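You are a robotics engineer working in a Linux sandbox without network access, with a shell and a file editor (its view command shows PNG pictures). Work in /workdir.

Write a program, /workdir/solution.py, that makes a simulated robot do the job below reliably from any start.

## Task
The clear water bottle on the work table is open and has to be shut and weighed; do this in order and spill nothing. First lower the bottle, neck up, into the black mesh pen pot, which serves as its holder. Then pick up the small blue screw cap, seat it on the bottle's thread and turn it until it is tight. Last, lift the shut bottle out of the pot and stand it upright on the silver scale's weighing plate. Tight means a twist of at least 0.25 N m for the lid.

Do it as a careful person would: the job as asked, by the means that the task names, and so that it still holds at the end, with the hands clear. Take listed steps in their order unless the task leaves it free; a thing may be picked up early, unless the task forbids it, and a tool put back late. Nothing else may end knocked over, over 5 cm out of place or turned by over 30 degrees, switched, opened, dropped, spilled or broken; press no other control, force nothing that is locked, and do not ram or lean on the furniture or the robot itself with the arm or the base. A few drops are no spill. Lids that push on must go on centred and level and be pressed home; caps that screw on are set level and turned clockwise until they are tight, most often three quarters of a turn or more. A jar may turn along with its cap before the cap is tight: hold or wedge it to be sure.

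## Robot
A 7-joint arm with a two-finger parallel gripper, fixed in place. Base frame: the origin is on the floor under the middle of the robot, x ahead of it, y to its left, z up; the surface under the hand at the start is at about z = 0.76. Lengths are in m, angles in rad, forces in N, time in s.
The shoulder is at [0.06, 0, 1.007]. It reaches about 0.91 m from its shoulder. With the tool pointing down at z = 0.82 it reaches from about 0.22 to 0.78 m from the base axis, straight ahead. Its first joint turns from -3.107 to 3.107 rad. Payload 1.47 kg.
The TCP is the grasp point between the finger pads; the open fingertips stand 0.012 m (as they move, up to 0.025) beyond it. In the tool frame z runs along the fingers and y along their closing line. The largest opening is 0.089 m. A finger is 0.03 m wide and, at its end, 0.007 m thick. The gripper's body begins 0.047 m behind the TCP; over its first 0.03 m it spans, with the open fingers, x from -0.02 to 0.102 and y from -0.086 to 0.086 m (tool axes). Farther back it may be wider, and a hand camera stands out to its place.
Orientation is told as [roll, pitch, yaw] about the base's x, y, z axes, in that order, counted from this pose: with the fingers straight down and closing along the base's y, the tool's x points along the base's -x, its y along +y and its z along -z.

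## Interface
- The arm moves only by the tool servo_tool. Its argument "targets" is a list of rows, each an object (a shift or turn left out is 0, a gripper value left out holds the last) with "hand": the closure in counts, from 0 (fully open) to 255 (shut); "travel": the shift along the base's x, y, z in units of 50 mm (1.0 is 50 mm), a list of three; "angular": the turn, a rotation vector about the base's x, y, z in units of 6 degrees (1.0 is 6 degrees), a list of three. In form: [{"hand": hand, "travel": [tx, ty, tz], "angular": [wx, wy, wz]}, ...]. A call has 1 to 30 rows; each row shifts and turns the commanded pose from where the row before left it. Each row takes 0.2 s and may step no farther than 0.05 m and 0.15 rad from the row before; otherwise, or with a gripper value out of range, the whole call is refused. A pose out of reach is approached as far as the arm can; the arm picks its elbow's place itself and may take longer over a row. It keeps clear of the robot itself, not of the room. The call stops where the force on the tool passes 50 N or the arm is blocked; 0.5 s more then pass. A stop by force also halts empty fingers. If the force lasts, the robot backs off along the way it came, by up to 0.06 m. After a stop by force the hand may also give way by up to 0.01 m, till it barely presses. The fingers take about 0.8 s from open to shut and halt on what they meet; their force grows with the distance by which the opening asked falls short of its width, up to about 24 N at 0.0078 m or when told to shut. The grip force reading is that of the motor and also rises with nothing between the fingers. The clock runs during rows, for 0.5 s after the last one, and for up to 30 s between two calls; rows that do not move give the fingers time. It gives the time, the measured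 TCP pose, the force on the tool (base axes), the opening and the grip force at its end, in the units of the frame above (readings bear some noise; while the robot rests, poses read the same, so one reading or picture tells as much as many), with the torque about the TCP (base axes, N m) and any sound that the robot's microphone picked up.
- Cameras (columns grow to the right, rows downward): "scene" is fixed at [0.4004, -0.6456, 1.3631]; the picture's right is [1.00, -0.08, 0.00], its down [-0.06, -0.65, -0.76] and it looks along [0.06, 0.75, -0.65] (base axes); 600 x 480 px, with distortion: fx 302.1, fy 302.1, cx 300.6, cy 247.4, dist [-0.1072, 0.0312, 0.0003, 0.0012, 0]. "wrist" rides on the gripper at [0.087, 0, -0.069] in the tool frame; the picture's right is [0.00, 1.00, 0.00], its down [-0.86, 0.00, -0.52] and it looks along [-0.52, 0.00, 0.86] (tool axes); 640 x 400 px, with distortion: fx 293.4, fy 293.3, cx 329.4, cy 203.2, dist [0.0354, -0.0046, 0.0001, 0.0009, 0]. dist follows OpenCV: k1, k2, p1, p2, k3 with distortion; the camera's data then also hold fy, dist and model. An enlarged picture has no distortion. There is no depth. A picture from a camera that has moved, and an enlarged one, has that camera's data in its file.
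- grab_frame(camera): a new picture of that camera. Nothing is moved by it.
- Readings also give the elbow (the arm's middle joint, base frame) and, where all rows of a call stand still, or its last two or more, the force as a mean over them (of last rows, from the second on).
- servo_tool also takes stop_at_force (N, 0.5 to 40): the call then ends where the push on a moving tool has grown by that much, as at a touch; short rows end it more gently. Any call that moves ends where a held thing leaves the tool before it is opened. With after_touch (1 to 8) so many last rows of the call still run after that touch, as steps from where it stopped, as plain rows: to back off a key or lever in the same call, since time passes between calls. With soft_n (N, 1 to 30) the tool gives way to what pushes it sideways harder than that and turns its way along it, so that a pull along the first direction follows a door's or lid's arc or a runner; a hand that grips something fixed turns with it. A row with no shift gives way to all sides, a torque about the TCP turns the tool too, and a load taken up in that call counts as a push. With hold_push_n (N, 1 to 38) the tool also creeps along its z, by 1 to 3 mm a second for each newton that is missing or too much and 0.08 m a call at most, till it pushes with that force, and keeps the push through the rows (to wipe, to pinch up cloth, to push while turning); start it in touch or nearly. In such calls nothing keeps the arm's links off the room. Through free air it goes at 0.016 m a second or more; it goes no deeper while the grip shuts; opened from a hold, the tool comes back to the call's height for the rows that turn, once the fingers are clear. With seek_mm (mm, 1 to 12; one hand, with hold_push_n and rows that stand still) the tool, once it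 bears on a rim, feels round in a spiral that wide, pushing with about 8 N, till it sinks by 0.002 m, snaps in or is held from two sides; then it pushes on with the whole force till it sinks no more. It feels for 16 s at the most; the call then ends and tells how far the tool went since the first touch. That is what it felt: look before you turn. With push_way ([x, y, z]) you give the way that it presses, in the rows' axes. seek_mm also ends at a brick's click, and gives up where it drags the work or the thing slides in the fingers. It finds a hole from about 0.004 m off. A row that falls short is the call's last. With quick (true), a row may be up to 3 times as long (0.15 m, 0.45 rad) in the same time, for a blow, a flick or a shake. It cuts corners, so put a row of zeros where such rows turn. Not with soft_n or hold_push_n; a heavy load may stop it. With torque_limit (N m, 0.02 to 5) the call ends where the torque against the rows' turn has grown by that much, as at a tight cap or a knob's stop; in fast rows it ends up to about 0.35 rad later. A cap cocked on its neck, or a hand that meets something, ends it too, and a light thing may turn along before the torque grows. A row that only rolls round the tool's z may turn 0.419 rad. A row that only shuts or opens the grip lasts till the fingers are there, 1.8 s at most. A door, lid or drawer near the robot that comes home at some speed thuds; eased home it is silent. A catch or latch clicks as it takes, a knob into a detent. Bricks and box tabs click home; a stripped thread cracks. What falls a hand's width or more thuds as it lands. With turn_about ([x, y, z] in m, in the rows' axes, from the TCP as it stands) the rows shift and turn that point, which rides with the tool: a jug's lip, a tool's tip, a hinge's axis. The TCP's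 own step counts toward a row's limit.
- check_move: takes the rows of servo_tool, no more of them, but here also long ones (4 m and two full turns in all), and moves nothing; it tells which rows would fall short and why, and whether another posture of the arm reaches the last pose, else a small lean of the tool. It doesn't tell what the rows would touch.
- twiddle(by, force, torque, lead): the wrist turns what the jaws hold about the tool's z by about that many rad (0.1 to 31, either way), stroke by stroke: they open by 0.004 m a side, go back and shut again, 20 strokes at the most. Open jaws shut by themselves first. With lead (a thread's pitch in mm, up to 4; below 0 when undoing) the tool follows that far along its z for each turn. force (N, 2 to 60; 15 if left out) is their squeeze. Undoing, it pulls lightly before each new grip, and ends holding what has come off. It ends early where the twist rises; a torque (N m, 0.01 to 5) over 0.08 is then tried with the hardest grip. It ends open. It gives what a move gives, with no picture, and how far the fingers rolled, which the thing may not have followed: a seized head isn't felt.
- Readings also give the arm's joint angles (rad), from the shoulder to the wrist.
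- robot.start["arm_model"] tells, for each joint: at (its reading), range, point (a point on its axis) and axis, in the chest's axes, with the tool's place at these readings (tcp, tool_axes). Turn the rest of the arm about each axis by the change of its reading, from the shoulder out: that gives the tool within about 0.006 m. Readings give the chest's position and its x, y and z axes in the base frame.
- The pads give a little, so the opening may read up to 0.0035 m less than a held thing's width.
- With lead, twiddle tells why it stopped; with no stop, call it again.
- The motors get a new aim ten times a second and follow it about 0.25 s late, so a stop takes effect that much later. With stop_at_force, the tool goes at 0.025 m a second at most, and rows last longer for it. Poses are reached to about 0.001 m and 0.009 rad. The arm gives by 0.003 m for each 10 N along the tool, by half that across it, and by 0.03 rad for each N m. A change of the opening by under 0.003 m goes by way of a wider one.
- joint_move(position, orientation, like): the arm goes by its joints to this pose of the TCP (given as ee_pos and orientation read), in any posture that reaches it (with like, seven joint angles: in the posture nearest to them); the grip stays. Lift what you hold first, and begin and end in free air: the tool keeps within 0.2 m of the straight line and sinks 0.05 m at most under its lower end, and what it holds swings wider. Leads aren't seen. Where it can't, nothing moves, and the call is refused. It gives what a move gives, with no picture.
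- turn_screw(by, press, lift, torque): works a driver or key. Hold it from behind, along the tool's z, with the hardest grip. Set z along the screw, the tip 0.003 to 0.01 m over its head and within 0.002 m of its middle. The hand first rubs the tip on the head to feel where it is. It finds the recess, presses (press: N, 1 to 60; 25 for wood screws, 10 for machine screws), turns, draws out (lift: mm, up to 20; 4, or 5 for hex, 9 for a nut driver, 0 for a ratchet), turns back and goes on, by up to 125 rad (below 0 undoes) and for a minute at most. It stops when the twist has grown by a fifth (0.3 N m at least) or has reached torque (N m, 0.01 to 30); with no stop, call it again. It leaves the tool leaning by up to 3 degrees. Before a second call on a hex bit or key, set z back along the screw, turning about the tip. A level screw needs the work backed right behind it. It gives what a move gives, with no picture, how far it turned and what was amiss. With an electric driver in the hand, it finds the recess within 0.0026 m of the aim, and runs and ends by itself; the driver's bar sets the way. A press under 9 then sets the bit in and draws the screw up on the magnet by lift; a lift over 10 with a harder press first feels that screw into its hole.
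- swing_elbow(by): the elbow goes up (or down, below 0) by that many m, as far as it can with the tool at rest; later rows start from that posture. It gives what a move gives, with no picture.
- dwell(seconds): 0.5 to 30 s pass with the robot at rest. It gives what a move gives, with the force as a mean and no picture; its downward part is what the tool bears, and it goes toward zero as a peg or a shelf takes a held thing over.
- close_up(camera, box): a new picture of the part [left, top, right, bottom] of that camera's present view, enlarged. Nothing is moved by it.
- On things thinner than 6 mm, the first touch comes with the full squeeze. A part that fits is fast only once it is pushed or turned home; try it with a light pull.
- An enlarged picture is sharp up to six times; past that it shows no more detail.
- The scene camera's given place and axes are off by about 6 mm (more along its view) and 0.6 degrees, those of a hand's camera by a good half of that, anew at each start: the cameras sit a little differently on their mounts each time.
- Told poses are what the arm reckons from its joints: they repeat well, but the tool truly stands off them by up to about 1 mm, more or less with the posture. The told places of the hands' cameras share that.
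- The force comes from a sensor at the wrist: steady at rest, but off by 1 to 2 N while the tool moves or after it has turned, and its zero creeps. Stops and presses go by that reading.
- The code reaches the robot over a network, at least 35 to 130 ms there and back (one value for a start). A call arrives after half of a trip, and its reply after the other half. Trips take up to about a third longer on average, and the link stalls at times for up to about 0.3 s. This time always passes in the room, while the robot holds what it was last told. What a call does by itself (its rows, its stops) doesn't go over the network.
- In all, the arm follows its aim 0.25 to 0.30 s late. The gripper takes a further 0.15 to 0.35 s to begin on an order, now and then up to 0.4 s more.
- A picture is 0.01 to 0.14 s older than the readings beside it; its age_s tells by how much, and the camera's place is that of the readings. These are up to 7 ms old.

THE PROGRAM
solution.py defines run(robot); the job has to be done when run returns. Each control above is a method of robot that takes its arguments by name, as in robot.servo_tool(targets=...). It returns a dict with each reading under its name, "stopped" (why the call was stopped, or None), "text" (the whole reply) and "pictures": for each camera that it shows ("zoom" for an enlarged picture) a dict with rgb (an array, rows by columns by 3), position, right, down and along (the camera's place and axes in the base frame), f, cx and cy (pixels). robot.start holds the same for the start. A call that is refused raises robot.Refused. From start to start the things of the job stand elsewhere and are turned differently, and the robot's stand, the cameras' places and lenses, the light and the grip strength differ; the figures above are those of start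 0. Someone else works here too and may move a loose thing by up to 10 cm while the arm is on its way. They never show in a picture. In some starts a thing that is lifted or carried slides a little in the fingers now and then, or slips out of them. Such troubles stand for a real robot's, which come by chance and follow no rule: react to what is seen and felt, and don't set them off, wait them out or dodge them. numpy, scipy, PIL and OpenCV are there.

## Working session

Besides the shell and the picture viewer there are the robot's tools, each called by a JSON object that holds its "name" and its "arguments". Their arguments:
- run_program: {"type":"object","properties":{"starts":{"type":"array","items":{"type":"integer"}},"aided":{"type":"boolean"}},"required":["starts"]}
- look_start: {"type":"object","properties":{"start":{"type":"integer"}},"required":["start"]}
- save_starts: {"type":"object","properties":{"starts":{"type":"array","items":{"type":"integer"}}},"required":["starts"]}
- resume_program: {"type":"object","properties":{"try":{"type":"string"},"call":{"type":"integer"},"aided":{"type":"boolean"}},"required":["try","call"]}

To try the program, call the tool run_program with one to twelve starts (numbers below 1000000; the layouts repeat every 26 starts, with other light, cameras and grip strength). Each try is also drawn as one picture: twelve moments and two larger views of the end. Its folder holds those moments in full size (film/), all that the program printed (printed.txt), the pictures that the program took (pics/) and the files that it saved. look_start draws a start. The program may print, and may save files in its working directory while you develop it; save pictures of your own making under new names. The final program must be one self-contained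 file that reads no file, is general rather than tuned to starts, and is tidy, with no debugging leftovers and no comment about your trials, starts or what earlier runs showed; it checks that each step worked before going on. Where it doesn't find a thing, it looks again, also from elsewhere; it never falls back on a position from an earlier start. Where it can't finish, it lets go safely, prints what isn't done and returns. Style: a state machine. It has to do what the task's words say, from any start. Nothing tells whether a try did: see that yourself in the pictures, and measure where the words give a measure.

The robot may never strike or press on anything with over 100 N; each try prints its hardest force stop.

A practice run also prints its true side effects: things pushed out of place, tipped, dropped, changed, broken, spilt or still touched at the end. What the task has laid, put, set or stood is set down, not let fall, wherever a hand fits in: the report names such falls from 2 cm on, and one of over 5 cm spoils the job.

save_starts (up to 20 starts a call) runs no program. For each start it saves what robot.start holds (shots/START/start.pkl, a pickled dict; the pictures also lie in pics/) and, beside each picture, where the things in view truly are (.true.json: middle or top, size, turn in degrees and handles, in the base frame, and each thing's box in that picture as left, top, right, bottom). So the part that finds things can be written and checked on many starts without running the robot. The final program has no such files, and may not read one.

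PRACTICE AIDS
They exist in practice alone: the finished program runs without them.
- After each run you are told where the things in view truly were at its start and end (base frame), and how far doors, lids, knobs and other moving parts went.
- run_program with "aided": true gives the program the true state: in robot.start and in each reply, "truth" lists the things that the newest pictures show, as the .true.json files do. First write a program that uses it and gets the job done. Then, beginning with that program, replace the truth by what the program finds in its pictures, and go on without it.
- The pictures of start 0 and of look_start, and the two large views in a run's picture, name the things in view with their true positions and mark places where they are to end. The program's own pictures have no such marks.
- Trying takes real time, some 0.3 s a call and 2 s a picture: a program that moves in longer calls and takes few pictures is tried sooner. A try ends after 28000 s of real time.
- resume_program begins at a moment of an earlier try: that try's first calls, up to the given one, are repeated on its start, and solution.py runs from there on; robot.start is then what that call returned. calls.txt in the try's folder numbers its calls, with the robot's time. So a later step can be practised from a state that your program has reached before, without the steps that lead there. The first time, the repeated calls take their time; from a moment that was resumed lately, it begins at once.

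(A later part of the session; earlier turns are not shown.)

```bash
cd /workdir && cp final_v9.py solution.py; python summ.py 064 | cut -c1-200; awk '/STATE tighten/{f=1} /STATE take_shut/{exit} f{print}' runs/064_start6013/log.txt | grep -v "trace\|spot" | sed 's/ E=\[[^]]*\] Q=\[[^]]*\]//' | cut -c1-230
```

```text
064   6013 L 7 t=260 F=27 turn 246+14 pot 4mm -5° pan [ -1   4 106] t0 seats 1 {'tighten': 3} |  
STATE tighten
  99 servo n3  t=141 p=[0.0826 0.6473 1.0978] o=[ 0.     0.173 -1.602] F=[ 0.   0.  -0.2] T=[0. 0. 0.] w=0.0888 g=0.2
  102 servo n3  t=143 p=[0.0789 0.683  1.0218] o=[ 0.     0.101 -1.353] F=[ 0.1  0.2 -0.2] T=[-0.03  0.01  0.  ] w=0.0237 g=0.0
  103 servo n1  t=144 p=[0.0792 0.6828 1.0213] o=[ 0.     0.101 -1.354] F=[ 0.   0.3 -0.3] T=[-0.04  0.   -0.01] w=0.0237 g=0.0
  104 servo n2 {'stop_at_force': 3.0} t=144 p=[0.0789 0.6828 1.0137] o=[ 0.     0.101 -1.354] F=[0.2 0.2 0. ] T=[-0.03  0.02  0.01] w=0.0237 g=0.0
  105 dwell n0  t=146 p=[0.0789 0.6827 1.0136] o=[ 0.     0.101 -1.354] F=[-0.2  0.1  0. ] T=[-0.02 -0.02  0.01] w=0.0237 g=0.0
  106 servo n2 {'stop_at_force': 3.0} t=147 p=[0.0789 0.6828 1.0072] o=[ 0.     0.099 -1.354] F=[0.1 0.1 0.7] T=[-0.03  0.    0.  ] w=0.0237 g=0.0 stopped in row 2: the force on the tool changed by as much as was asked; the comman
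      TRUE bottle [0.082, 0.672, 0.87] y112.0 t0 ; lid [0.082, 0.672, 0.974] y172.0 t0
  107 servo n3  t=148 p=[0.0792 0.682  1.0074] o=[ 0.003  0.121 -1.351] F=[-0.4  0.   9.5] T=[-0.09  0.    0.01] w=0.0237 g=0.1
      TRUE bottle [0.082, 0.671, 0.87] y112.0 t0 ; lid [0.082, 0.671, 0.974] y172.0 t0
  108 servo n3  t=150 p=[0.0777 0.6825 1.0073] o=[-0.004  0.113 -1.353] F=[-1.6 -0.5 19.3] T=[-0.24 -0.03 -0.03] w=0.0157 g=5.6
      TRUE bottle [0.082, 0.672, 0.87] y112.0 t0 ; lid [0.083, 0.672, 0.974] y172.0 t0
  109 servo n2  t=151 p=[0.0784 0.6818 1.0055] o=[ 0.002  0.108 -1.351] F=[-2.7 -0.1 22.7] T=[-0.27  0.06 -0.05] w=0.0253 g=3.3
      TRUE bottle [0.083, 0.672, 0.87] y112.0 t1 ; lid [0.084, 0.672, 0.974] y172.0 t0
  110 servo n2  t=152 p=[0.0794 0.6818 1.0052] o=[ 0.002  0.11  -1.351] F=[-2.9  0.1 25.2] T=[-0.31  0.02 -0.05] w=0.0253 g=4.3
      TRUE bottle [0.084, 0.672, 0.87] y112.0 t1 ; lid [0.085, 0.672, 0.974] y172.0 t1
  111 dwell n0  t=153 p=[0.0794 0.6818 1.0052] o=[ 0.004  0.11  -1.351] F=[-2.8  0.  25.5] T=[-0.29  0.03 -0.04] w=0.0253 g=4.6
  112 servo n26  t=160 p=[0.0842 0.6829 1.0047] o=[-0.007  0.112 -1.712] F=[-2.   0.8 25.3] T=[-0.27  0.12 -0.03] w=0.0256 g=4.8
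      TRUE bottle [0.085, 0.672, 0.87] y107.0 t0 ; en pot [0.085, 0.669, 0.809] y68.0 t0 ; lid [0.086, 0.672, 0.974] y159.0 t0
  113 dwell n0  t=160 p=[0.0842 0.6829 1.0047] o=[-0.007  0.112 -1.712] F=[-1.8  0.6 25.3] T=[-0.25  0.14 -0.03] w=0.0256 g=4.6
  114 servo n21 {'torque_limit': 0.35} t=167 p=[0.0874 0.682  1.0044] o=[-0.001  0.104 -1.913] F=[-1.3  1.1 25.6] T=[-0.26  0.19 -0.02] w=0.0248 g=5.3
      TRUE bottle [0.086, 0.672, 0.87] y103.0 t0 ; en pot [0.086, 0.669, 0.809] y67.0 t0 ; lid [0.086, 0.672, 0.974] y156.0 t0
  115 servo n5  t=169 p=[0.0884 0.6817 1.0106] o=[ 0.     0.101 -1.914] F=[0.1 0.4 0.2] T=[-0.07  0.02  0.01] w=0.0232 g=0.1 stopped in row 5: the held thing left the tool; the commanded pose is now the measured one
  116 servo n2  t=170 p=[0.087  0.6821 1.0167] o=[ 0.     0.101 -1.914] F=[ 0.   0.2 -0.1] T=[-0.01  0.01  0.  ] w=0.0232 g=0.1
  117 servo n2  t=171 p=[0.0869 0.6717 1.03  ] o=[ 0.     0.101 -1.914] F=[0.  0.4 0. ] T=[-0.06  0.    0.  ] w=0.0883 g=0.1
STATE tighten
  118 servo n3  t=173 p=[0.08   0.6477 1.0982] o=[ 0.002  0.176 -1.601] F=[0.1 0.1 0.2] T=[-0.03  0.02  0.  ] w=0.0883 g=0.1
  121 servo n3  t=174 p=[0.0823 0.6823 1.0229] o=[ 0.001  0.103 -1.358] F=[-0.2  0.   0.5] T=[ 0.   -0.02 -0.01] w=0.0237 g=0.0
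  122 servo n1  t=175 p=[0.0829 0.6819 1.0222] o=[ 0.002  0.103 -1.36 ] F=[0.1 0.  0.1] T=[0.   0.01 0.01] w=0.0237 g=0.0
  123 servo n2 {'stop_at_force': 3.0} t=176 p=[0.083  0.6829 1.0138] o=[ 0.002  0.102 -1.36 ] F=[-0.1 -0.2  0. ] T=[0.04 0.   0.  ] w=0.0237 g=0.0
  124 dwell n0  t=177 p=[0.083  0.6828 1.0138] o=[ 0.002  0.103 -1.359] F=[-0.2  0.   0. ] T=[ 0.01 -0.03  0.01] w=0.0237 g=0.0
  125 servo n2 {'stop_at_force': 3.0} t=178 p=[0.0831 0.6829 1.0073] o=[ 0.001  0.101 -1.36 ] F=[-0.2 -0.3  0.3] T=[-0.03 -0.03 -0.01] w=0.0237 g=0.0 stopped in row 2: the force on the tool changed by as much as was asked; the com
      TRUE bottle [0.086, 0.673, 0.87] y103.0 t0 ; lid [0.086, 0.673, 0.974] y156.0 t0
  126 servo n3  t=180 p=[0.0832 0.6827 1.007 ] o=[-0.002  0.117 -1.361] F=[ 0.2 -0.6 10.3] T=[-0.14 -0.06 -0.01] w=0.0237 g=0.0
  127 servo n3  t=181 p=[0.0832 0.683  1.0066] o=[ 0.007  0.112 -1.359] F=[-0.4 -1.2 17.6] T=[-0.2  -0.02 -0.01] w=0.0243 g=1.8
  128 servo n2  t=183 p=[0.0823 0.6835 1.0013] o=[ 0.     0.105 -1.358] F=[-0.8 -0.6 23.3] T=[-0.31 -0.02 -0.01] w=0.0413 g=12.7
      TRUE bottle [0.086, 0.673, 0.87] y104.0 t0 ; lid [0.087, 0.673, 0.974] y156.0 t0
  129 servo n2  t=184 p=[0.082  0.6832 1.0049] o=[-0.002  0.11  -1.358] F=[-2.3 -2.1 27.1] T=[-0.38  0.04 -0.04] w=0.0256 g=5.2
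      TRUE bottle [0.087, 0.673, 0.87] y104.0 t1 ; lid [0.088, 0.674, 0.974] y156.0 t0
  130 servo n2  t=185 p=[0.0827 0.6826 1.005 ] o=[-0.002  0.11  -1.358] F=[-2.9 -0.7 25.6] T=[-0.35  0.09 -0.04] w=0.0253 g=4.6
      TRUE bottle [0.088, 0.673, 0.87] y104.0 t1 ; lid [0.089, 0.673, 0.974] y156.0 t0
  131 dwell n0  t=186 p=[0.0827 0.6827 1.0049] o=[-0.002  0.11  -1.358] F=[-2.9 -0.8 25.7] T=[-0.34  0.08 -0.03] w=0.0253 g=4.2
  132 servo n26  t=193 p=[0.0881 0.683  1.004 ] o=[-0.005  0.103 -1.716] F=[-1.9  0.  24.5] T=[-0.29  0.13 -0.03] w=0.0256 g=5.1
      TRUE bottle [0.089, 0.673, 0.87] y100.0 t0 ; en pot [0.087, 0.669, 0.809] y66.0 t0 ; lid [0.089, 0.673, 0.974] y152.0 t0
  133 dwell n0  t=194 p=[0.0879 0.683  1.004 ] o=[-0.005  0.103 -1.716] F=[-1.6 -0.2 24.4] T=[-0.29  0.12 -0.01] w=0.0256 g=4.9
  134 servo n21 {'torque_limit': 0.30000000000000004} t=200 p=[0.0907 0.6831 1.0037] o=[-0.005  0.101 -1.92 ] F=[-0.4  0.  24.8] T=[-0.36  0.21  0.08] w=0.0248 g=5.8
      TRUE bottle [0.089, 0.673, 0.87] y98.0 t0 ; en pot [0.087, 0.67, 0.809] y65.0 t0 ; lid [0.089, 0.674, 0.974] y150.0 t0
  135 servo n5  t=202 p=[0.0902 0.6822 1.0096] o=[-0.002  0.103 -1.92 ] F=[-0.3  0.4  0.5] T=[-0.07 -0.04 -0.03] w=0.0368 g=1.2 stopped in row 5: the held thing left the tool; the commanded pose is now the measured one
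      TRUE en pot [0.087, 0.669, 0.809] y65.0 t0 ; lid [0.089, 0.673, 0.974] y150.0 t0
  136 servo n2  t=203 p=[0.0905 0.6833 1.0149] o=[-0.004  0.094 -1.921] F=[ 0.3 -0.1  0.1] T=[0.01 0.05 0.01] w=0.0237 g=0.1
  137 servo n2  t=205 p=[0.0904 0.6681 1.0293] o=[-0.004  0.098 -1.92 ] F=[-0.1 -0.1 -0.1] T=[ 0.02 -0.02  0.  ] w=0.0888 g=0.0
STATE tighten
  138 servo n3  t=206 p=[0.0852 0.6488 1.0971] o=[ 0.004  0.171 -1.607] F=[0.3 0.  0. ] T=[ 0.    0.03 -0.01] w=0.0888 g=0.1
  141 servo n3  t=208 p=[0.087  0.6834 1.0211] o=[-0.002  0.097 -1.363] F=[-0.1  0.1  0. ] T=[-0.01 -0.02  0.  ] w=0.0232 g=0.1
  142 servo n1  t=209 p=[0.087  0.6833 1.0213] o=[-0.001  0.099 -1.363] F=[0. 0. 0.] T=[0. 0. 0.] w=0.0232 g=0.1
  143 servo n2 {'stop_at_force': 3.0} t=210 p=[0.0871 0.6834 1.0134] o=[-0.001  0.099 -1.363] F=[0.2 0.1 0.3] T=[-0.02  0.03  0.  ] w=0.0232 g=0.1
  144 dwell n0  t=211 p=[0.087  0.6835 1.0133] o=[-0.001  0.099 -1.363] F=[0.2 0.1 0.4] T=[-0.02  0.02  0.  ] w=0.0232 g=0.0
  145 servo n2 {'stop_at_force': 3.0} t=212 p=[0.0871 0.6837 1.0074] o=[-0.001  0.099 -1.363] F=[ 0.2 -0.2  0.5] T=[ 0.01 -0.01  0.  ] w=0.0232 g=0.4 stopped in row 2: the force on the tool changed by as much as was asked; the com
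  146 servo n3  t=213 p=[0.0869 0.6839 1.007 ] o=[ 0.003  0.112 -1.363] F=[ 0.3 -0.6 10.2] T=[-0.13 -0.02  0.01] w=0.0237 g=0.5
      TRUE en pot [0.087, 0.67, 0.809] y65.0 t0 ; lid [0.089, 0.674, 0.974] y150.0 t0
  147 servo n3  t=215 p=[0.0859 0.6839 1.0066] o=[ 0.007  0.11  -1.365] F=[ 0.6 -0.8 19.4] T=[-0.21 -0.08  0.02] w=0.024 g=2.3
      TRUE bottle [0.089, 0.674, 0.87] y98.0 t0
  148 servo n2  t=216 p=[0.0867 0.6843 1.0065] o=[ 0.     0.112 -1.365] F=[ 0.4 -0.9 25.2] T=[-0.35 -0.12  0.04] w=0.0243 g=2.9
  149 servo n2  t=217 p=[0.0863 0.6841 1.0064] o=[ 0.002  0.106 -1.361] F=[ 0.6 -0.8 25.7] T=[-0.26 -0.11 -0.04] w=0.0243 g=2.8
      TRUE lid [0.088, 0.674, 0.974] y150.0 t0
  150 dwell n0  t=218 p=[0.0862 0.6841 1.0064] o=[ 0.002  0.106 -1.36 ] F=[ 0.3 -0.6 25.9] T=[-0.28 -0.15 -0.01] w=0.0243 g=2.9
  151 servo n26  t=224 p=[0.0895 0.684  1.0064] o=[-0.009  0.101 -1.718] F=[-0.3  0.  26.3] T=[-0.39 -0.03  0.06] w=0.0237 g=3.2
      TRUE bottle [0.087, 0.673, 0.87] y85.0 t0 ; en pot [0.087, 0.67, 0.809] y64.0 t0 ; lid [0.088, 0.673, 0.974] y130.0 t0
  152 dwell n0  t=224 p=[0.0896 0.6842 1.0065] o=[-0.007  0.105 -1.719] F=[-0.3 -0.5 26. ] T=[-0.36  0.02  0.01] w=0.0237 g=4.0
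      TRUE bottle [0.087, 0.673, 0.87] y84.0 t0 ; lid [0.088, 0.674, 0.974] y130.0 t0
  153 servo n21 {'torque_limit': 0.26} t=227 p=[0.0889 0.6847 1.0074] o=[-0.01   0.11  -1.735] F=[ 0.5 -0.3  3.4] T=[-0.11  0.01  0.  ] w=0.0227 g=0.8 stopped in row 10: the torque grew by the amount asked; the commanded pose is n
      TRUE bottle [0.087, 0.674, 0.871] y83.0 t0 ; lid [0.087, 0.675, 0.974] y129.0 t0
  154 servo n2  t=229 p=[0.0892 0.6852 1.0165] o=[-0.01   0.108 -1.737] F=[ 0.   0.1 -0.2] T=[-0.01  0.   -0.01] w=0.0237 g=0.0
      TRUE bottle [0.087, 0.673, 0.87] y83.0 t0 ; lid [0.087, 0.673, 0.974] y129.0 t0
  155 servo n2  t=231 p=[0.0888 0.675  1.0274] o=[-0.01   0.11  -1.737] F=[ 0.   0.1 -0.3] T=[ 0.    0.01 -0.01] w=0.0883 g=0.0
```

```bash
cd /workdir && cmp solution.py final_v9.py && cmp solution.py runs/063_start6013/solution.py && echo "final file in place"
```

```text
final file in place
```

{"name": "run_program", "arguments": {"starts": [6018,6019,6020,6021,6022,6023,6024,6025,6026,6027,6028,6029]}}

```text
start 6018: the program ran to its end; ended at 179 s after 134 calls; force stops 0; side effects: none; picture: runs/065_start6018/film.png
truly, at the start (base frame, m): water bottle middle [0.472, -0.037, 0.866], turned 69.0 degrees; pen pot middle [0.505, -0.288, 0.809], turned -82.0 degrees; kitchen scale pan top [0.327, -0.38, 0.778], turned -90.0 degrees; lid middle [0.239, -0.1, 0.766], turned -90.0 degrees; kraft box right lip tab middle [0.572, 0.092, 0.821], turned to 90.0 degrees (shut 90.0, open 0.0); kraft box right lid flap middle [0.618, 0.087, 0.827], turned to 77.0 degrees (shut 90.0, open 0.0)
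truly, at the end (base frame, m): water bottle middle [0.327, -0.378, 0.884], turned 0.0 degrees; pen pot middle [0.507, -0.288, 0.809], turned -85.0 degrees; lid middle [0.327, -0.378, 0.988], turned -73.0 degrees; kitchen scale middle [0.309, -0.38, 0.769], turned -90.0 degrees; kitchen scale tare button middle [0.223, -0.435, 0.779], slid to -0.0 (shut 0.0, open 0.002)
truly, parts that move: kraft box right lip tab turns from 90 (shut) to 0 (open) degrees: 90 at the start, 90 to 90 on the way, 90 at the end; kraft box right lid flap turns from 90 (shut) to 0 (open) degrees: 77 at the start, 77 to 77 on the way, 77 at the end; kraft box right side wall turns from 90 (shut) to 0 (open) degrees: 90 at the start, 90 to 90 on the way, 90 at the end; kraft box lid lip turns from 90 (shut) to 0 (open) degrees: 79 at the start, 79 to 79 on the way, 79 at the end; kraft box lid turns from 90 (shut) to 0 (open) degrees: 90.6 at the start, 90.6 to 90.6 on the way, 90.6 at the end; kraft box front wall turns from 90 (shut) to 0 (open) degrees: 90.5 at the start, 90.5 to 90.5 on the way, 90.5 at the end; kraft box left lid flap turns from 90 (shut) to 0 (open) degrees: 77 at the start, 77 to 77 on the way, 77 at the end; kraft box left lip tab turns from 90 (shut) to 0 (open) degrees: 90 at the start, 90 to 90 on the way, 90 at the end
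Done: the bottle is shut tight and stands on the scale.

start 6019: the program ran to its end; ended at 234 s after 170 calls; force stops 0; side effects: none; picture: runs/065_start6019/film.png
truly, at the start (base frame, m): water bottle middle [0.178, 0.815, 0.866], turned -21.0 degrees; pen pot middle [0.265, 0.599, 0.809], turned -20.0 degrees; kitchen scale pan top [0.545, 0.568, 0.778], turned 0.0 degrees
truly, at the end (base frame, m): water bottle middle [0.543, 0.568, 0.884], turned -70.0 degrees; pen pot middle [0.265, 0.599, 0.809], turned -21.0 degrees; kitchen scale pan top [0.545, 0.568, 0.778], turned 0.0 degrees; lid middle [0.543, 0.568, 0.988], turned 165.0 degrees; kitchen scale middle [0.545, 0.55, 0.769], turned 0.0 degrees; kitchen scale tare button middle [0.6, 0.464, 0.779], slid to -0.0 (shut 0.0, open 0.002); top blank left front flap middle [0.688, 0.606, 0.783], turned to -0.0 degrees (shut 90.0, open 0.0); second blank left front flap middle [0.688, 0.606, 0.782], turned to -0.0 degrees (shut 90.0, open 0.0); third blank left front flap middle [0.687, 0.607, 0.781], turned to -0.0 degrees (shut 90.0, open 0.0); fourth blank left front flap middle [0.687, 0.606, 0.781], turned to -0.0 degrees (shut 90.0, open 0.0); fifth blank left front flap middle [0.686, 0.607, 0.78], turned to -0.0 degrees (shut 90.0, open 0.0); sixth blank left front flap middle [0.686, 0.606, 0.779], turned to -0.0 degrees (shut 90.0, open 0.0); eleventh blank left front flap middle [0.68, 0.607, 0.775], turned to -0.0 degrees (shut 90.0, open 0.0); seventh blank left front flap middle [0.685, 0.608, 0.778], turned to -0.0 degrees (shut 90.0, open 0.0); eighth blank left front flap middle [0.685, 0.608, 0.777], turned to -0.0 degrees (shut 90.0, open 0.0);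 twelfth blank left front flap middle [0.68, 0.607, 0.774], turned to -0.0 degrees (shut 90.0, open 0.0)
truly, parts that move: kraft box right lid flap turns from 90 (shut) to 0 (open) degrees: 77 at the start, 77 to 77 on the way, 77 at the end; kraft box lid lip turns from 90 (shut) to 0 (open) degrees: 79 at the start, 79 to 79 on the way, 79 at the end; kraft box lid turns from 90 (shut) to 0 (open) degrees: 90.6 at the start, 90.6 to 90.6 on the way, 90.6 at the end; kraft box front wall turns from 90 (shut) to 0 (open) degrees: 90.5 at the start, 90.5 to 90.5 on the way, 90.5 at the end; kraft box right lip tab turns from 90 (shut) to 0 (open) degrees: 90 at the start, 90 to 90 on the way, 90 at the end; kraft box right front flap turns from 90 (shut) to 0 (open) degrees: 90 at the start, 90 to 90 on the way, 90 at the end; kraft box right side wall turns from 90 (shut) to 0 (open) degrees: 90 at the start, 90 to 90 on the way, 90 at the end; kraft box left lip tab turns from 90 (shut) to 0 (open) degrees: 90 at the start, 90 to 90 on the way, 90 at the end
take_bottle: stopped in row 10: the held thing left the tool; the commanded pose is now the measured one
Done: the bottle is shut tight and stands on the scale.

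start 6020: the program ran to its end; ended at 184 s after 135 calls; force stops 0; side effects: none; picture: runs/065_start6020/film.png
truly, at the start (base frame, m): water bottle middle [-0.007, 0.563, 0.866], turned -97.0 degrees; pen pot middle [0.267, 0.619, 0.809], turned 120.0 degrees; kitchen scale pan top [0.43, 0.386, 0.778], turned 0.0 degrees; kitchen scale tare button middle [0.485, 0.282, 0.779], slid to -0.0 (shut 0.0, open 0.002); kitchen scale middle [0.43, 0.368, 0.769], turned 0.0 degrees; lid middle [0.15, 0.298, 0.766], turned 0.0 degrees
truly, at the end (base frame, m): water bottle middle [0.431, 0.388, 0.884], turned -158.0 degrees; pen pot middle [0.268, 0.621, 0.809], turned 118.0 degrees; lid middle [0.431, 0.388, 0.988], turned 128.0 degrees; kitchen scale middle [0.43, 0.368, 0.769], turned 0.0 degrees; kitchen scale tare button middle [0.485, 0.282, 0.779], slid to -0.0 (shut 0.0, open 0.002); twenty-ninth blank left front flap middle [0.667, 0.548, 0.761], turned to 0.0 degrees (shut 90.0, open 0.0); nineteenth blank left front flap middle [0.673, 0.557, 0.769], turned to -0.0 degrees (shut 90.0, open 0.0); twenty-sixth blank left front flap middle [0.666, 0.556, 0.763], turned to 0.0 degrees (shut 90.0, open 0.0)
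truly, parts that move: kitchen scale tare button slides from 0 (shut) to 2 (open) mm: -0 at the start, -0 to -0 on the way, -0 at the end; kraft box right lid flap turns from 90 (shut) to 0 (open) degrees: 77 at the start, 77 to 77 on the way, 77 at the end; kraft box lid lip turns from 90 (shut) to 0 (open) degrees: 79 at the start, 79 to 79 on the way, 79 at the end; kraft box lid turns from 90 (shut) to 0 (open) degrees: 90.6 at the start, 90.6 to 90.6 on the way, 90.6 at the end; kraft box right side wall turns from 90 (shut) to 0 (open) degrees: 90 at the start, 90 to 90 on the way, 90 at the end; kraft box front wall turns from 90 (shut) to 0 (open) degrees: 90.5 at the start, 90.5 to 90.5 on the way, 90.5 at the end; kraft box left lid flap turns from 90 (shut) to 0 (open) degrees: 77 at the start, 77 to 77 on the way, 77 at the end; kraft box right lip tab turns from 90 (shut) to 0 (open) degrees: 90 at the start, 90 to 90 on the way, 90 at the end
Done: the bottle is shut tight and stands on the scale.

start 6021: the program ran to its end; ended at 182 s after 133 calls; force stops 0; side effects: none; picture: runs/065_start6021/film.png
truly, at the start (base frame, m): water bottle middle [0.103, 0.734, 0.866], turned -75.0 degrees; pen pot middle [0.208, 0.523, 0.809], turned -13.0 degrees; kitchen scale pan top [0.495, 0.518, 0.778], turned 0.0 degrees; kitchen scale tare button middle [0.55, 0.414, 0.779], slid to -0.0 (shut 0.0, open 0.002); lid middle [0.215, 0.43, 0.766], turned 0.0 degrees; kitchen scale middle [0.495, 0.5, 0.769], turned 0.0 degrees
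truly, at the end (base frame, m): water bottle middle [0.497, 0.516, 0.884], turned -122.0 degrees; pen pot middle [0.208, 0.524, 0.809], turned -15.0 degrees; kitchen scale pan top [0.495, 0.518, 0.778], turned 0.0 degrees; lid middle [0.497, 0.516, 0.988], turned 65.0 degrees; kitchen scale middle [0.495, 0.5, 0.769], turned 0.0 degrees; kitchen scale tare button middle [0.55, 0.414, 0.779], slid to -0.0 (shut 0.0, open 0.002); top blank left front flap middle [0.638, 0.556, 0.783], turned to -0.0 degrees (shut 90.0, open 0.0); third blank left front flap middle [0.637, 0.557, 0.781], turned to -0.0 degrees (shut 90.0, open 0.0); seventh blank left front flap middle [0.635, 0.558, 0.778], turned to -0.0 degrees (shut 90.0, open 0.0); eleventh blank left front flap middle [0.63, 0.557, 0.775], turned to -0.0 degrees (shut 90.0, open 0.0); twelfth blank left front flap middle [0.63, 0.557, 0.774], turned to -0.0 degrees (shut 90.0, open 0.0); thirteenth blank left front flap middle [0.63, 0.557, 0.774], turned to -0.0 degrees (shut 90.0, open 0.0); fourteenth blank left front flap middle [0.629, 0.557, 0.773], turned to -0.0 degrees (shut 90.0, open 0.0); fifteenth blank left front flap middle [0.628, 0.558, 0.772], turned to -0.0 degrees (shut 90.0, open 0.0); nineteenth blank left front flap middle [0.623, 0.557, 0.769], turned to -0.0 degrees (shut 90.0, open 0.0); sixteenth blank left front flap middle [0.627, 0.557, 0.771], turned to -0.0 degrees (shut 90.0, open 0.0)
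truly, parts that move: kitchen scale tare button slides from 0 (shut) to 2 (open) mm: -0 at the start, -0 to -0 on the way, -0 at the end; kraft box right lip tab turns from 90 (shut) to 0 (open) degrees: 90 at the start, 90 to 90 on the way, 90 at the end; kraft box right lid flap turns from 90 (shut) to 0 (open) degrees: 77 at the start, 77 to 77 on the way, 77 at the end; kraft box lid turns from 90 (shut) to 0 (open) degrees: 90.6 at the start, 90.6 to 90.6 on the way, 90.6 at the end; kraft box lid lip turns from 90 (shut) to 0 (open) degrees: 79 at the start, 79 to 79 on the way, 79 at the end; kraft box right side wall turns from 90 (shut) to 0 (open) degrees: 90 at the start, 90 to 90 on the way, 90 at the end; kraft box front wall turns from 90 (shut) to 0 (open) degrees: 90.5 at the start, 90.5 to 90.5 on the way, 90.5 at the end; kraft box left lid flap turns from 90 (shut) to 0 (open) degrees: 77 at the start, 77 to 77 on the way, 77 at the end
Done: the bottle is shut tight and stands on the scale.

start 6022: the program ran to its end; ended at 193 s after 142 calls; force stops 0; side effects: none; picture: runs/065_start6022/film.png
truly, at the start (base frame, m): water bottle middle [-0.009, 0.643, 0.866], turned -14.0 degrees; pen pot middle [0.258, 0.581, 0.809], turned -168.0 degrees; kitchen scale pan top [0.38, 0.427, 0.778], turned 0.0 degrees; kitchen scale middle [0.38, 0.409, 0.769], turned 0.0 degrees; kitchen scale tare button middle [0.435, 0.323, 0.779], slid to -0.0 (shut 0.0, open 0.002); lid middle [0.1, 0.339, 0.766], turned 0.0 degrees
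truly, at the end (base frame, m): water bottle middle [0.379, 0.427, 0.884], turned -67.0 degrees; pen pot middle [0.259, 0.583, 0.809], turned -170.0 degrees; kitchen scale pan top [0.38, 0.427, 0.778], turned 0.0 degrees; lid middle [0.379, 0.427, 0.988], turned 129.0 degrees; kitchen scale middle [0.38, 0.409, 0.769], turned 0.0 degrees; kitchen scale tare button middle [0.435, 0.323, 0.779], slid to -0.0 (shut 0.0, open 0.002); top blank left front flap middle [0.638, 0.556, 0.783], turned to -0.0 degrees (shut 90.0, open 0.0); eleventh blank left front flap middle [0.63, 0.557, 0.775], turned to -0.0 degrees (shut 90.0, open 0.0); nineteenth blank left front flap middle [0.623, 0.557, 0.769], turned to -0.0 degrees (shut 90.0, open 0.0); twenty-ninth blank left front flap middle [0.617, 0.548, 0.761], turned to 0.0 degrees (shut 90.0, open 0.0); twenty-sixth blank left front flap middle [0.616, 0.556, 0.763], turned to 0.0 degrees (shut 90.0, open 0.0); fifteenth blank left front flap middle [0.628, 0.558, 0.772], turned to -0.0 degrees (shut 90.0, open 0.0); twenty-second blank left front flap middle [0.62, 0.558, 0.767], turned to -0.0 degrees (shut 90.0, open 0.0)
truly, parts that move: kitchen scale tare button slides from 0 (shut) to 2 (open) mm: -0 at the start, -0 to -0 on the way, -0 at the end; kraft box right lip tab turns from 90 (shut) to 0 (open) degrees: 90 at the start, 90 to 90 on the way, 90 at the end; kraft box right lid flap turns from 90 (shut) to 0 (open) degrees: 77 at the start, 77 to 77 on the way, 77 at the end; kraft box lid turns from 90 (shut) to 0 (open) degrees: 90.6 at the start, 90.6 to 90.6 on the way, 90.6 at the end; kraft box right side wall turns from 90 (shut) to 0 (open) degrees: 90 at the start, 90 to 90 on the way, 90 at the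 end; kraft box lid lip turns from 90 (shut) to 0 (open) degrees: 79 at the start, 79 to 79 on the way, 79 at the end; kraft box front wall turns from 90 (shut) to 0 (open) degrees: 90.5 at the start, 90.5 to 90.5 on the way, 90.5 at the end; kraft box left lid flap turns from 90 (shut) to 0 (open) degrees: 77 at the start, 77 to 77 on the way, 77 at the end
Done: the bottle is shut tight and stands on the scale.

start 6023: the program ran to its end; ended at 181 s after 135 calls; force stops 0; side effects: none; picture: runs/065_start6023/film.png
truly, at the start (base frame, m): water bottle middle [0.566, -0.078, 0.866], turned -40.0 degrees; pen pot middle [0.522, -0.196, 0.809], turned -19.0 degrees; kitchen scale pan top [0.344, -0.38, 0.778], turned -90.0 degrees; kraft box right lip tab middle [0.589, 0.092, 0.821], turned to 90.0 degrees (shut 90.0, open 0.0); lid middle [0.256, -0.1, 0.766], turned -90.0 degrees; kraft box right lid flap middle [0.635, 0.087, 0.827], turned to 77.0 degrees (shut 90.0, open 0.0)
truly, at the end (base frame, m): water bottle middle [0.342, -0.378, 0.884], turned -103.0 degrees; pen pot middle [0.523, -0.196, 0.809], turned -21.0 degrees; lid middle [0.342, -0.378, 0.988], turned 34.0 degrees; kitchen scale middle [0.326, -0.38, 0.769], turned -90.0 degrees; kitchen scale tare button middle [0.24, -0.435, 0.779], slid to -0.0 (shut 0.0, open 0.002); top blank left front flap middle [0.505, -0.638, 0.783], turned to -0.0 degrees (shut 90.0, open 0.0); third blank left front flap middle [0.507, -0.637, 0.781], turned to -0.0 degrees (shut 90.0, open 0.0); fourth blank left front flap middle [0.506, -0.637, 0.781], turned to -0.0 degrees (shut 90.0, open 0.0); twenty-ninth blank left front flap middle [0.497, -0.617, 0.761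], turned to 0.0 degrees (shut 90.0, open 0.0); eleventh blank left front flap middle [0.507, -0.63, 0.775], turned to -0.0 degrees (shut 90.0, open 0.0); bottom blank left front flap middle [0.497, -0.617, 0.76], turned to 0.0 degrees (shut 90.0, open 0.0); sixth blank left front flap middle [0.506, -0.636, 0.779], turned to -0.0 degrees (shut 90.0, open 0.0); nineteenth blank left front flap middle [0.507, -0.623, 0.769], turned to -0.0 degrees (shut 90.0, open 0.0); twenty-sixth blank left front flap middle [0.506, -0.616, 0.763], turned to 0.0 degrees (shut 90.0, open 0.0); seventh blank left front flap middle [0.507, -0.635, 0.778], turned to -0.0 degrees (shut 90.0, open 0.0); thirteenth blank left front flap middle [0.507, -0.63, 0.774], turned to -0.0 degrees (shut 90.0, open 0.0)
truly, parts that move: kraft box right lip tab turns from 90 (shut) to 0 (open) degrees: 90 at the start, 90 to 90 on the way, 90 at the end; kraft box right lid flap turns from 90 (shut) to 0 (open) degrees: 77 at the start, 77 to 77 on the way, 77 at the end; kraft box right side wall turns from 90 (shut) to 0 (open) degrees: 90 at the start, 90 to 90 on the way, 90 at the end; kraft box lid turns from 90 (shut) to 0 (open) degrees: 90.6 at the start, 90.6 to 90.6 on the way, 90.6 at the end; kraft box lid lip turns from 90 (shut) to 0 (open) degrees: 79 at the start, 79 to 79 on the way, 79 at the end; kraft box front wall turns from 90 (shut) to 0 (open) degrees: 90.5 at the start, 90.5 to 90.5 on the way, 90.5 at the end; kraft box left lid flap turns from 90 (shut) to 0 (open) degrees: 77 at the start, 77 to 77 on the way, 77 at the end; kraft box right back flap turns from 90 (shut) to 0 (open) degrees: 94 at the start, 94 to 94 on the way, 94 at the end
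Done: the bottle is shut tight and stands on the scale.

start 6024: the program ran to its end; ended at 179 s after 134 calls; force stops 0; side effects: none; picture: runs/065_start6024/film.png
truly, at the start (base frame, m): water bottle middle [0.633, -0.044, 0.866], turned 81.0 degrees; pen pot middle [0.49, -0.163, 0.809], turned 129.0 degrees; kitchen scale pan top [0.41, -0.38, 0.778], turned -90.0 degrees; kitchen scale middle [0.392, -0.38, 0.769], turned -90.0 degrees; lid middle [0.322, -0.1, 0.766], turned -90.0 degrees; kitchen scale tare button middle [0.306, -0.435, 0.779], slid to -0.0 (shut 0.0, open 0.002)
truly, at the end (base frame, m): water bottle middle [0.409, -0.379, 0.884], turned 21.0 degrees; pen pot middle [0.491, -0.163, 0.809], turned 127.0 degrees; lid middle [0.409, -0.379, 0.988], turned 19.0 degrees; kitchen scale middle [0.392, -0.38, 0.769], turned -90.0 degrees; kitchen scale tare button middle [0.306, -0.435, 0.779], slid to -0.0 (shut 0.0, open 0.002); top blank left front flap middle [0.505, -0.638, 0.783], turned to -0.0 degrees (shut 90.0, open 0.0); second blank left front flap middle [0.506, -0.638, 0.782], turned to -0.0 degrees (shut 90.0, open 0.0); third blank left front flap middle [0.507, -0.637, 0.781], turned to -0.0 degrees (shut 90.0, open 0.0); eleventh blank left front flap middle [0.507, -0.63, 0.775], turned to -0.0 degrees (shut 90.0, open 0.0); nineteenth blank left front flap middle [0.507, -0.623, 0.769], turned to -0.0 degrees (shut 90.0, open 0.0); seventh blank left front flap middle [0.507, -0.635, 0.778], turned to -0.0 degrees (shut 90.0, open 0.0); twenty-sixth blank left front flap middle [0.506, -0.616, 0.763], turned to 0.0 degrees (shut 90.0, open 0.0); fifteenth blank left front flap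 middle [0.508, -0.628, 0.772], turned to -0.0 degrees (shut 90.0, open 0.0); twenty-second blank left front flap middle [0.508, -0.62, 0.767], turned to -0.0 degrees (shut 90.0, open 0.0); twenty-ninth blank left front flap middle [0.497, -0.617, 0.761], turned to 0.0 degrees (shut 90.0, open 0.0)
truly, parts that move: kitchen scale tare button slides from 0 (shut) to 2 (open) mm: -0 at the start, -0 to -0 on the way, -0 at the end; kraft box right lid flap turns from 90 (shut) to 0 (open) degrees: 77 at the start, 77 to 77 on the way, 77 at the end; kraft box right lip tab turns from 90 (shut) to 0 (open) degrees: 90 at the start, 90 to 90 on the way, 90 at the end; kraft box right side wall turns from 90 (shut) to 0 (open) degrees: 90 at the start, 90 to 90 on the way, 90 at the end; kraft box lid turns from 90 (shut) to 0 (open) degrees: 90.6 at the start, 90.6 to 90.6 on the way, 90.6 at the end; kraft box lid lip turns from 90 (shut) to 0 (open) degrees: 79 at the start, 79 to 79 on the way, 79 at the end; kraft box front wall turns from 90 (shut) to 0 (open) degrees: 90.5 at the start, 90.5 to 90.5 on the way, 90.5 at the end; kraft box left lid flap turns from 90 (shut) to 0 (open) degrees: 77 at the start, 77 to 77 on the way, 77 at the end
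Done: the bottle is shut tight and stands on the scale.

start 6025: the program ran to its end; ended at 181 s after 135 calls; force stops 0; side effects: none; picture: runs/065_start6025/film.png
truly, at the start (base frame, m): water bottle middle [0.378, 0.458, 0.866], turned -122.0 degrees; pen pot middle [0.536, 0.399, 0.809], turned 162.0 degrees; kitchen scale pan top [0.611, 0.074, 0.778], turned -45.0 degrees; kitchen scale tare button middle [0.576, -0.039, 0.779], slid to -0.0 (shut 0.0, open 0.002); kitchen scale middle [0.598, 0.061, 0.769], turned -45.0 degrees; lid middle [0.351, 0.209, 0.766], turned -45.0 degrees
truly, at the end (base frame, m): water bottle middle [0.61, 0.073, 0.884], turned 173.0 degrees; pen pot middle [0.537, 0.4, 0.809], turned 160.0 degrees; kitchen scale pan top [0.611, 0.074, 0.778], turned -45.0 degrees; lid middle [0.61, 0.073, 0.988], turned 79.0 degrees; kitchen scale middle [0.598, 0.061, 0.769], turned -45.0 degrees; kitchen scale tare button middle [0.576, -0.039, 0.779], slid to -0.0 (shut 0.0, open 0.002); top blank left front flap middle [0.879, -0.023, 0.783], turned to -0.0 degrees (shut 90.0, open 0.0); eleventh blank left front flap middle [0.875, -0.016, 0.775], turned to -0.0 degrees (shut 90.0, open 0.0); nineteenth blank left front flap middle [0.869, -0.011, 0.769], turned to -0.0 degrees (shut 90.0, open 0.0); twenty-ninth blank left front flap middle [0.859, -0.013, 0.761], turned to 0.0 degrees (shut 90.0, open 0.0); twenty-sixth blank left front flap middle [0.864, -0.007, 0.763], turned to 0.0 degrees (shut 90.0, open 0.0)
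truly, parts that move: kitchen scale tare button slides from 0 (shut) to 2 (open) mm: -0 at the start, -0 to -0 on the way, -0 at the end; kraft box right lip tab turns from 90 (shut) to 0 (open) degrees: 90 at the start, 90 to 90 on the way, 90 at the end; kraft box lid lip turns from 90 (shut) to 0 (open) degrees: 79 at the start, 79 to 79 on the way, 79 at the end; kraft box right lid flap turns from 90 (shut) to 0 (open) degrees: 77 at the start, 77 to 77 on the way, 77 at the end; kraft box lid turns from 90 (shut) to 0 (open) degrees: 90.6 at the start, 90.6 to 90.6 on the way, 90.6 at the end; kraft box front wall turns from 90 (shut) to 0 (open) degrees: 90.5 at the start, 90.5 to 90.5 on the way, 90.5 at the end; kraft box right side wall turns from 90 (shut) to 0 (open) degrees: 90 at the start, 90 to 90 on the way, 90 at the end; kraft box left lip tab turns from 90 (shut) to 0 (open) degrees: 90 at the start, 90 to 90 on the way, 90 at the end
Done: the bottle is shut tight and stands on the scale.

start 6026: the program ran to its end; ended at 210 s after 148 calls; force stops 0; side effects: none; picture: runs/065_start6026/film.png
truly, at the start (base frame, m): water bottle middle [0.047, 0.555, 0.866], turned 78.0 degrees; pen pot middle [0.205, 0.744, 0.809], turned 152.0 degrees; kitchen scale pan top [0.537, 0.518, 0.778], turned 0.0 degrees; lid middle [0.257, 0.43, 0.766], turned 0.0 degrees; kitchen scale tare button middle [0.592, 0.414, 0.779], slid to -0.0 (shut 0.0, open 0.002); kitchen scale middle [0.537, 0.5, 0.769], turned 0.0 degrees
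truly, at the end (base frame, m): water bottle middle [0.537, 0.518, 0.884], turned 15.0 degrees; pen pot middle [0.205, 0.744, 0.809], turned 150.0 degrees; kitchen scale pan top [0.537, 0.518, 0.778], turned 0.0 degrees; lid middle [0.537, 0.518, 0.988], turned 98.0 degrees; kitchen scale middle [0.537, 0.5, 0.769], turned 0.0 degrees; kitchen scale tare button middle [0.592, 0.414, 0.779], slid to -0.0 (shut 0.0, open 0.002); top blank left front flap middle [0.688, 0.556, 0.783], turned to -0.0 degrees (shut 90.0, open 0.0); second blank left front flap middle [0.688, 0.556, 0.782], turned to -0.0 degrees (shut 90.0, open 0.0); third blank left front flap middle [0.687, 0.557, 0.781], turned to -0.0 degrees (shut 90.0, open 0.0); sixth blank left front flap middle [0.686, 0.556, 0.779], turned to -0.0 degrees (shut 90.0, open 0.0); seventh blank left front flap middle [0.685, 0.558, 0.778], turned to -0.0 degrees (shut 90.0, open 0.0); eleventh blank left front flap middle [0.68, 0.557, 0.775], turned to -0.0 degrees (shut 90.0, open 0.0); twelfth blank left front flap middle [0.68, 0.557, 0.774], turned to -0.0 degrees (shut 90.0, open 0.0); ninth blank left front flap middle [0.684, 0.557, 0.777], turned to -0.0 degrees (shut 90.0, open 0.0); thirteenth blank left front flap middle [0.68, 0.557, 0.774], turned to -0.0 degrees (shut 90.0, open 0.0); fourteenth blank left front flap middle [0.679, 0.557, 0.773], turned to -0.0 degrees (shut 90.0, open 0.0)
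truly, parts that move: kitchen scale tare button slides from 0 (shut) to 2 (open) mm: -0 at the start, -0 to -0 on the way, -0 at the end; kraft box lid lip turns from 90 (shut) to 0 (open) degrees: 79 at the start, 79 to 79 on the way, 79 at the end; kraft box front wall turns from 90 (shut) to 0 (open) degrees: 90.5 at the start, 90.5 to 90.5 on the way, 90.5 at the end; kraft box lid turns from 90 (shut) to 0 (open) degrees: 90.6 at the start, 90.6 to 90.6 on the way, 90.6 at the end; kraft box right lid flap turns from 90 (shut) to 0 (open) degrees: 77 at the start, 77 to 77 on the way, 77 at the end; kraft box left lip tab turns from 90 (shut) to 0 (open) degrees: 90 at the start, 90 to 90 on the way, 90 at the end; kraft box left lid flap turns from 90 (shut) to 0 (open) degrees: 77 at the start, 77 to 77 on the way, 77 at the end; kraft box left side wall turns from 90 (shut) to 0 (open) degrees: 90 at the start, 90 to 90 on the way, 90 at the end
Done: the bottle is shut tight and stands on the scale.

start 6027: the program ran to its end; ended at 199 s after 141 calls; force stops 0; side effects: none; picture: runs/065_start6027/film.png
truly, at the start (base frame, m): water bottle middle [0.018, 0.618, 0.866], turned 145.0 degrees; pen pot middle [0.159, 0.603, 0.809], turned -29.0 degrees; kitchen scale pan top [0.38, 0.429, 0.778], turned 0.0 degrees; lid middle [0.1, 0.341, 0.766], turned 0.0 degrees; kitchen scale middle [0.38, 0.411, 0.769], turned 0.0 degrees; kitchen scale tare button middle [0.435, 0.325, 0.779], slid to -0.0 (shut 0.0, open 0.002)
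truly, at the end (base frame, m): water bottle middle [0.379, 0.428, 0.884], turned 64.0 degrees; pen pot middle [0.158, 0.604, 0.809], turned -31.0 degrees; lid middle [0.379, 0.428, 0.988], turned 103.0 degrees; kitchen scale middle [0.38, 0.411, 0.769], turned 0.0 degrees; kitchen scale tare button middle [0.435, 0.325, 0.779], slid to -0.0 (shut 0.0, open 0.002); top blank left front flap middle [0.638, 0.556, 0.783], turned to -0.0 degrees (shut 90.0, open 0.0); second blank left front flap middle [0.638, 0.556, 0.782], turned to -0.0 degrees (shut 90.0, open 0.0); third blank left front flap middle [0.637, 0.557, 0.781], turned to -0.0 degrees (shut 90.0, open 0.0); eleventh blank left front flap middle [0.63, 0.557, 0.775], turned to -0.0 degrees (shut 90.0, open 0.0); nineteenth blank left front flap middle [0.623, 0.557, 0.769], turned to -0.0 degrees (shut 90.0, open 0.0); twenty-ninth blank left front flap middle [0.617, 0.548, 0.761], turned to 0.0 degrees (shut 90.0, open 0.0); seventh blank left front flap middle [0.635, 0.558, 0.778], turned to -0.0 degrees (shut 90.0, open 0.0); twenty-sixth blank left front flap middle [0.616, 0.556, 0.763], turned to 0.0 degrees (shut 90.0, open 0.0); fifteenth blank left front flap middle [0.628, 0.558, 0.772], turned to -0.0 degrees (shut 90.0, open 0.0); twenty-second blank left front flap middle [0.62, 0.558, 0.767], turned to -0.0 degrees (shut 90.0, open 0.0)
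truly, parts that move: kitchen scale tare button slides from 0 (shut) to 2 (open) mm: -0 at the start, -0 to -0 on the way, -0 at the end; kraft box right lip tab turns from 90 (shut) to 0 (open) degrees: 90 at the start, 90 to 90 on the way, 90 at the end; kraft box right lid flap turns from 90 (shut) to 0 (open) degrees: 77 at the start, 77 to 77 on the way, 77 at the end; kraft box right side wall turns from 90 (shut) to 0 (open) degrees: 90 at the start, 90 to 90 on the way, 90 at the end; kraft box lid turns from 90 (shut) to 0 (open) degrees: 90.6 at the start, 90.6 to 90.6 on the way, 90.6 at the end; kraft box lid lip turns from 90 (shut) to 0 (open) degrees: 79 at the start, 79 to 79 on the way, 79 at the end; kraft box front wall turns from 90 (shut) to 0 (open) degrees: 90.5 at the start, 90.5 to 90.5 on the way, 90.5 at the end; kraft box left lid flap turns from 90 (shut) to 0 (open) degrees: 77 at the start, 77 to 77 on the way, 77 at the end
Done: the bottle is shut tight and stands on the scale.

start 6028: the program ran to its end; ended at 182 s after 134 calls; force stops 0; side effects: none; picture: runs/065_start6028/film.png
truly, at the start (base frame, m): water bottle middle [0.589, 0.051, 0.866], turned 59.0 degrees; pen pot middle [0.641, -0.119, 0.809], turned 32.0 degrees; kitchen scale pan top [0.404, -0.38, 0.778], turned -90.0 degrees; kitchen scale tare button middle [0.3, -0.435, 0.779], slid to -0.0 (shut 0.0, open 0.002); kitchen scale middle [0.386, -0.38, 0.769], turned -90.0 degrees
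truly, at the end (base frame, m): water bottle middle [0.404, -0.381, 0.884], turned -7.0 degrees; pen pot middle [0.642, -0.119, 0.809], turned 30.0 degrees; kitchen scale pan top [0.404, -0.38, 0.778], turned -90.0 degrees; lid middle [0.404, -0.381, 0.988], turned 43.0 degrees; kitchen scale middle [0.386, -0.38, 0.769], turned -90.0 degrees; kitchen scale tare button middle [0.3, -0.435, 0.779], slid to -0.0 (shut 0.0, open 0.002); top blank left front flap middle [0.556, -0.638, 0.783], turned to -0.0 degrees (shut 90.0, open 0.0); eleventh blank left front flap middle [0.557, -0.63, 0.775], turned to -0.0 degrees (shut 90.0, open 0.0); twenty-ninth blank left front flap middle [0.548, -0.617, 0.761], turned to 0.0 degrees (shut 90.0, open 0.0); nineteenth blank left front flap middle [0.557, -0.623, 0.769], turned to -0.0 degrees (shut 90.0, open 0.0); twenty-sixth blank left front flap middle [0.556, -0.616, 0.763], turned to 0.0 degrees (shut 90.0, open 0.0); twenty-second blank left front flap middle [0.558, -0.62, 0.767], turned to -0.0 degrees (shut 90.0, open 0.0)
truly, parts that move: kitchen scale tare button slides from 0 (shut) to 2 (open) mm: -0 at the start, -0 to -0 on the way, -0 at the end; kraft box right lip tab turns from 90 (shut) to 0 (open) degrees: 90 at the start, 90 to 90 on the way, 90 at the end; kraft box right lid flap turns from 90 (shut) to 0 (open) degrees: 77 at the start, 77 to 77 on the way, 77 at the end; kraft box lid turns from 90 (shut) to 0 (open) degrees: 90.6 at the start, 90.6 to 90.6 on the way, 90.6 at the end; kraft box lid lip turns from 90 (shut) to 0 (open) degrees: 79 at the start, 79 to 79 on the way, 79 at the end; kraft box right side wall turns from 90 (shut) to 0 (open) degrees: 90 at the start, 90 to 90 on the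 way, 90 at the end; kraft box front wall turns from 90 (shut) to 0 (open) degrees: 90.5 at the start, 90.5 to 90.5 on the way, 90.5 at the end; kraft box right back flap turns from 90 (shut) to 0 (open) degrees: 94 at the start, 94 to 94 on the way, 94 at the end
Done: the bottle is shut tight and stands on the scale.

start 6029: the program ran to its end; ended at 203 s after 150 calls; force stops 0; side effects: none; picture: runs/065_start6029/film.png
truly, at the start (base frame, m): water bottle middle [0.58, -0.017, 0.866], turned -86.0 degrees; pen pot middle [0.576, -0.122, 0.809], turned -10.0 degrees; kitchen scale pan top [0.468, -0.44, 0.778], turned -90.0 degrees; kraft box lid lip middle [0.697, 0.12, 0.824], turned to 79.0 degrees (shut 90.0, open 0.0)
truly, at the end (base frame, m): water bottle middle [0.466, -0.439, 0.884], turned -148.0 degrees; pen pot middle [0.577, -0.124, 0.809], turned -13.0 degrees; lid middle [0.466, -0.439, 0.988], turned 42.0 degrees; kitchen scale middle [0.45, -0.44, 0.769], turned -90.0 degrees; kitchen scale tare button middle [0.364, -0.495, 0.779], slid to -0.0 (shut 0.0, open 0.002); top blank left front flap middle [0.506, -0.638, 0.783], turned to -0.0 degrees (shut 90.0, open 0.0); eleventh blank left front flap middle [0.507, -0.63, 0.775], turned to -0.0 degrees (shut 90.0, open 0.0); nineteenth blank left front flap middle [0.507, -0.623, 0.769], turned to -0.0 degrees (shut 90.0, open 0.0); twenty-sixth blank left front flap middle [0.506, -0.616, 0.763], turned to 0.0 degrees (shut 90.0, open 0.0); twenty-ninth blank left front flap middle [0.498, -0.617, 0.761], turned to 0.0 degrees (shut 90.0, open 0.0); top blank left side wall middle [0.604, -0.645, 0.783], turned to -0.0 degrees (shut 90.0, open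 0.0); twenty-ninth blank left side wall middle [0.596, -0.616, 0.761], turned to -0.0 degrees (shut 90.0, open 0.0); eleventh blank left side wall middle [0.605, -0.637, 0.775], turned to -0.1 degrees (shut 90.0, open 0.0); nineteenth blank left side wall middle [0.605, -0.629, 0.769], turned to -0.1 degrees (shut 90.0, open 0.0); twenty-sixth blank left side wall middle [0.604, -0.623, 0.763], turned to -0.0 degrees (shut 90.0, open 0.0); twenty-second blank left side wall middle [0.606, -0.627, 0.767], turned to -0.1 degrees (shut 90.0, open 0.0)
truly, parts that move: kraft box lid lip turns from 90 (shut) to 0 (open) degrees: 79 at the start, 79 to 79 on the way, 79 at the end; kraft box right lip tab turns from 90 (shut) to 0 (open) degrees: 90 at the start, 90 to 90 on the way, 90 at the end; kraft box right lid flap turns from 90 (shut) to 0 (open) degrees: 77 at the start, 77 to 77 on the way, 77 at the end; kraft box lid turns from 90 (shut) to 0 (open) degrees: 90.6 at the start, 90.6 to 90.6 on the way, 90.6 at the end; kraft box front wall turns from 90 (shut) to 0 (open) degrees: 90.5 at the start, 90.5 to 90.5 on the way, 90.5 at the end; kraft box right side wall turns from 90 (shut) to 0 (open) degrees: 90 at the start, 90 to 90 on the way, 90 at the end; kraft box left lid flap turns from 90 (shut) to 0 (open) degrees: 77 at the start, 77 to 77 on the way, 77 at the end; kraft box left lip tab turns from 90 (shut) to 0 (open) degrees: 90 at the start, 90 to 90 on the way, 90 at the end
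tighten: stopped in row 2: the held thing left the tool; the commanded pose is now the measured one
Done: the bottle is shut tight and stands on the scale.
```

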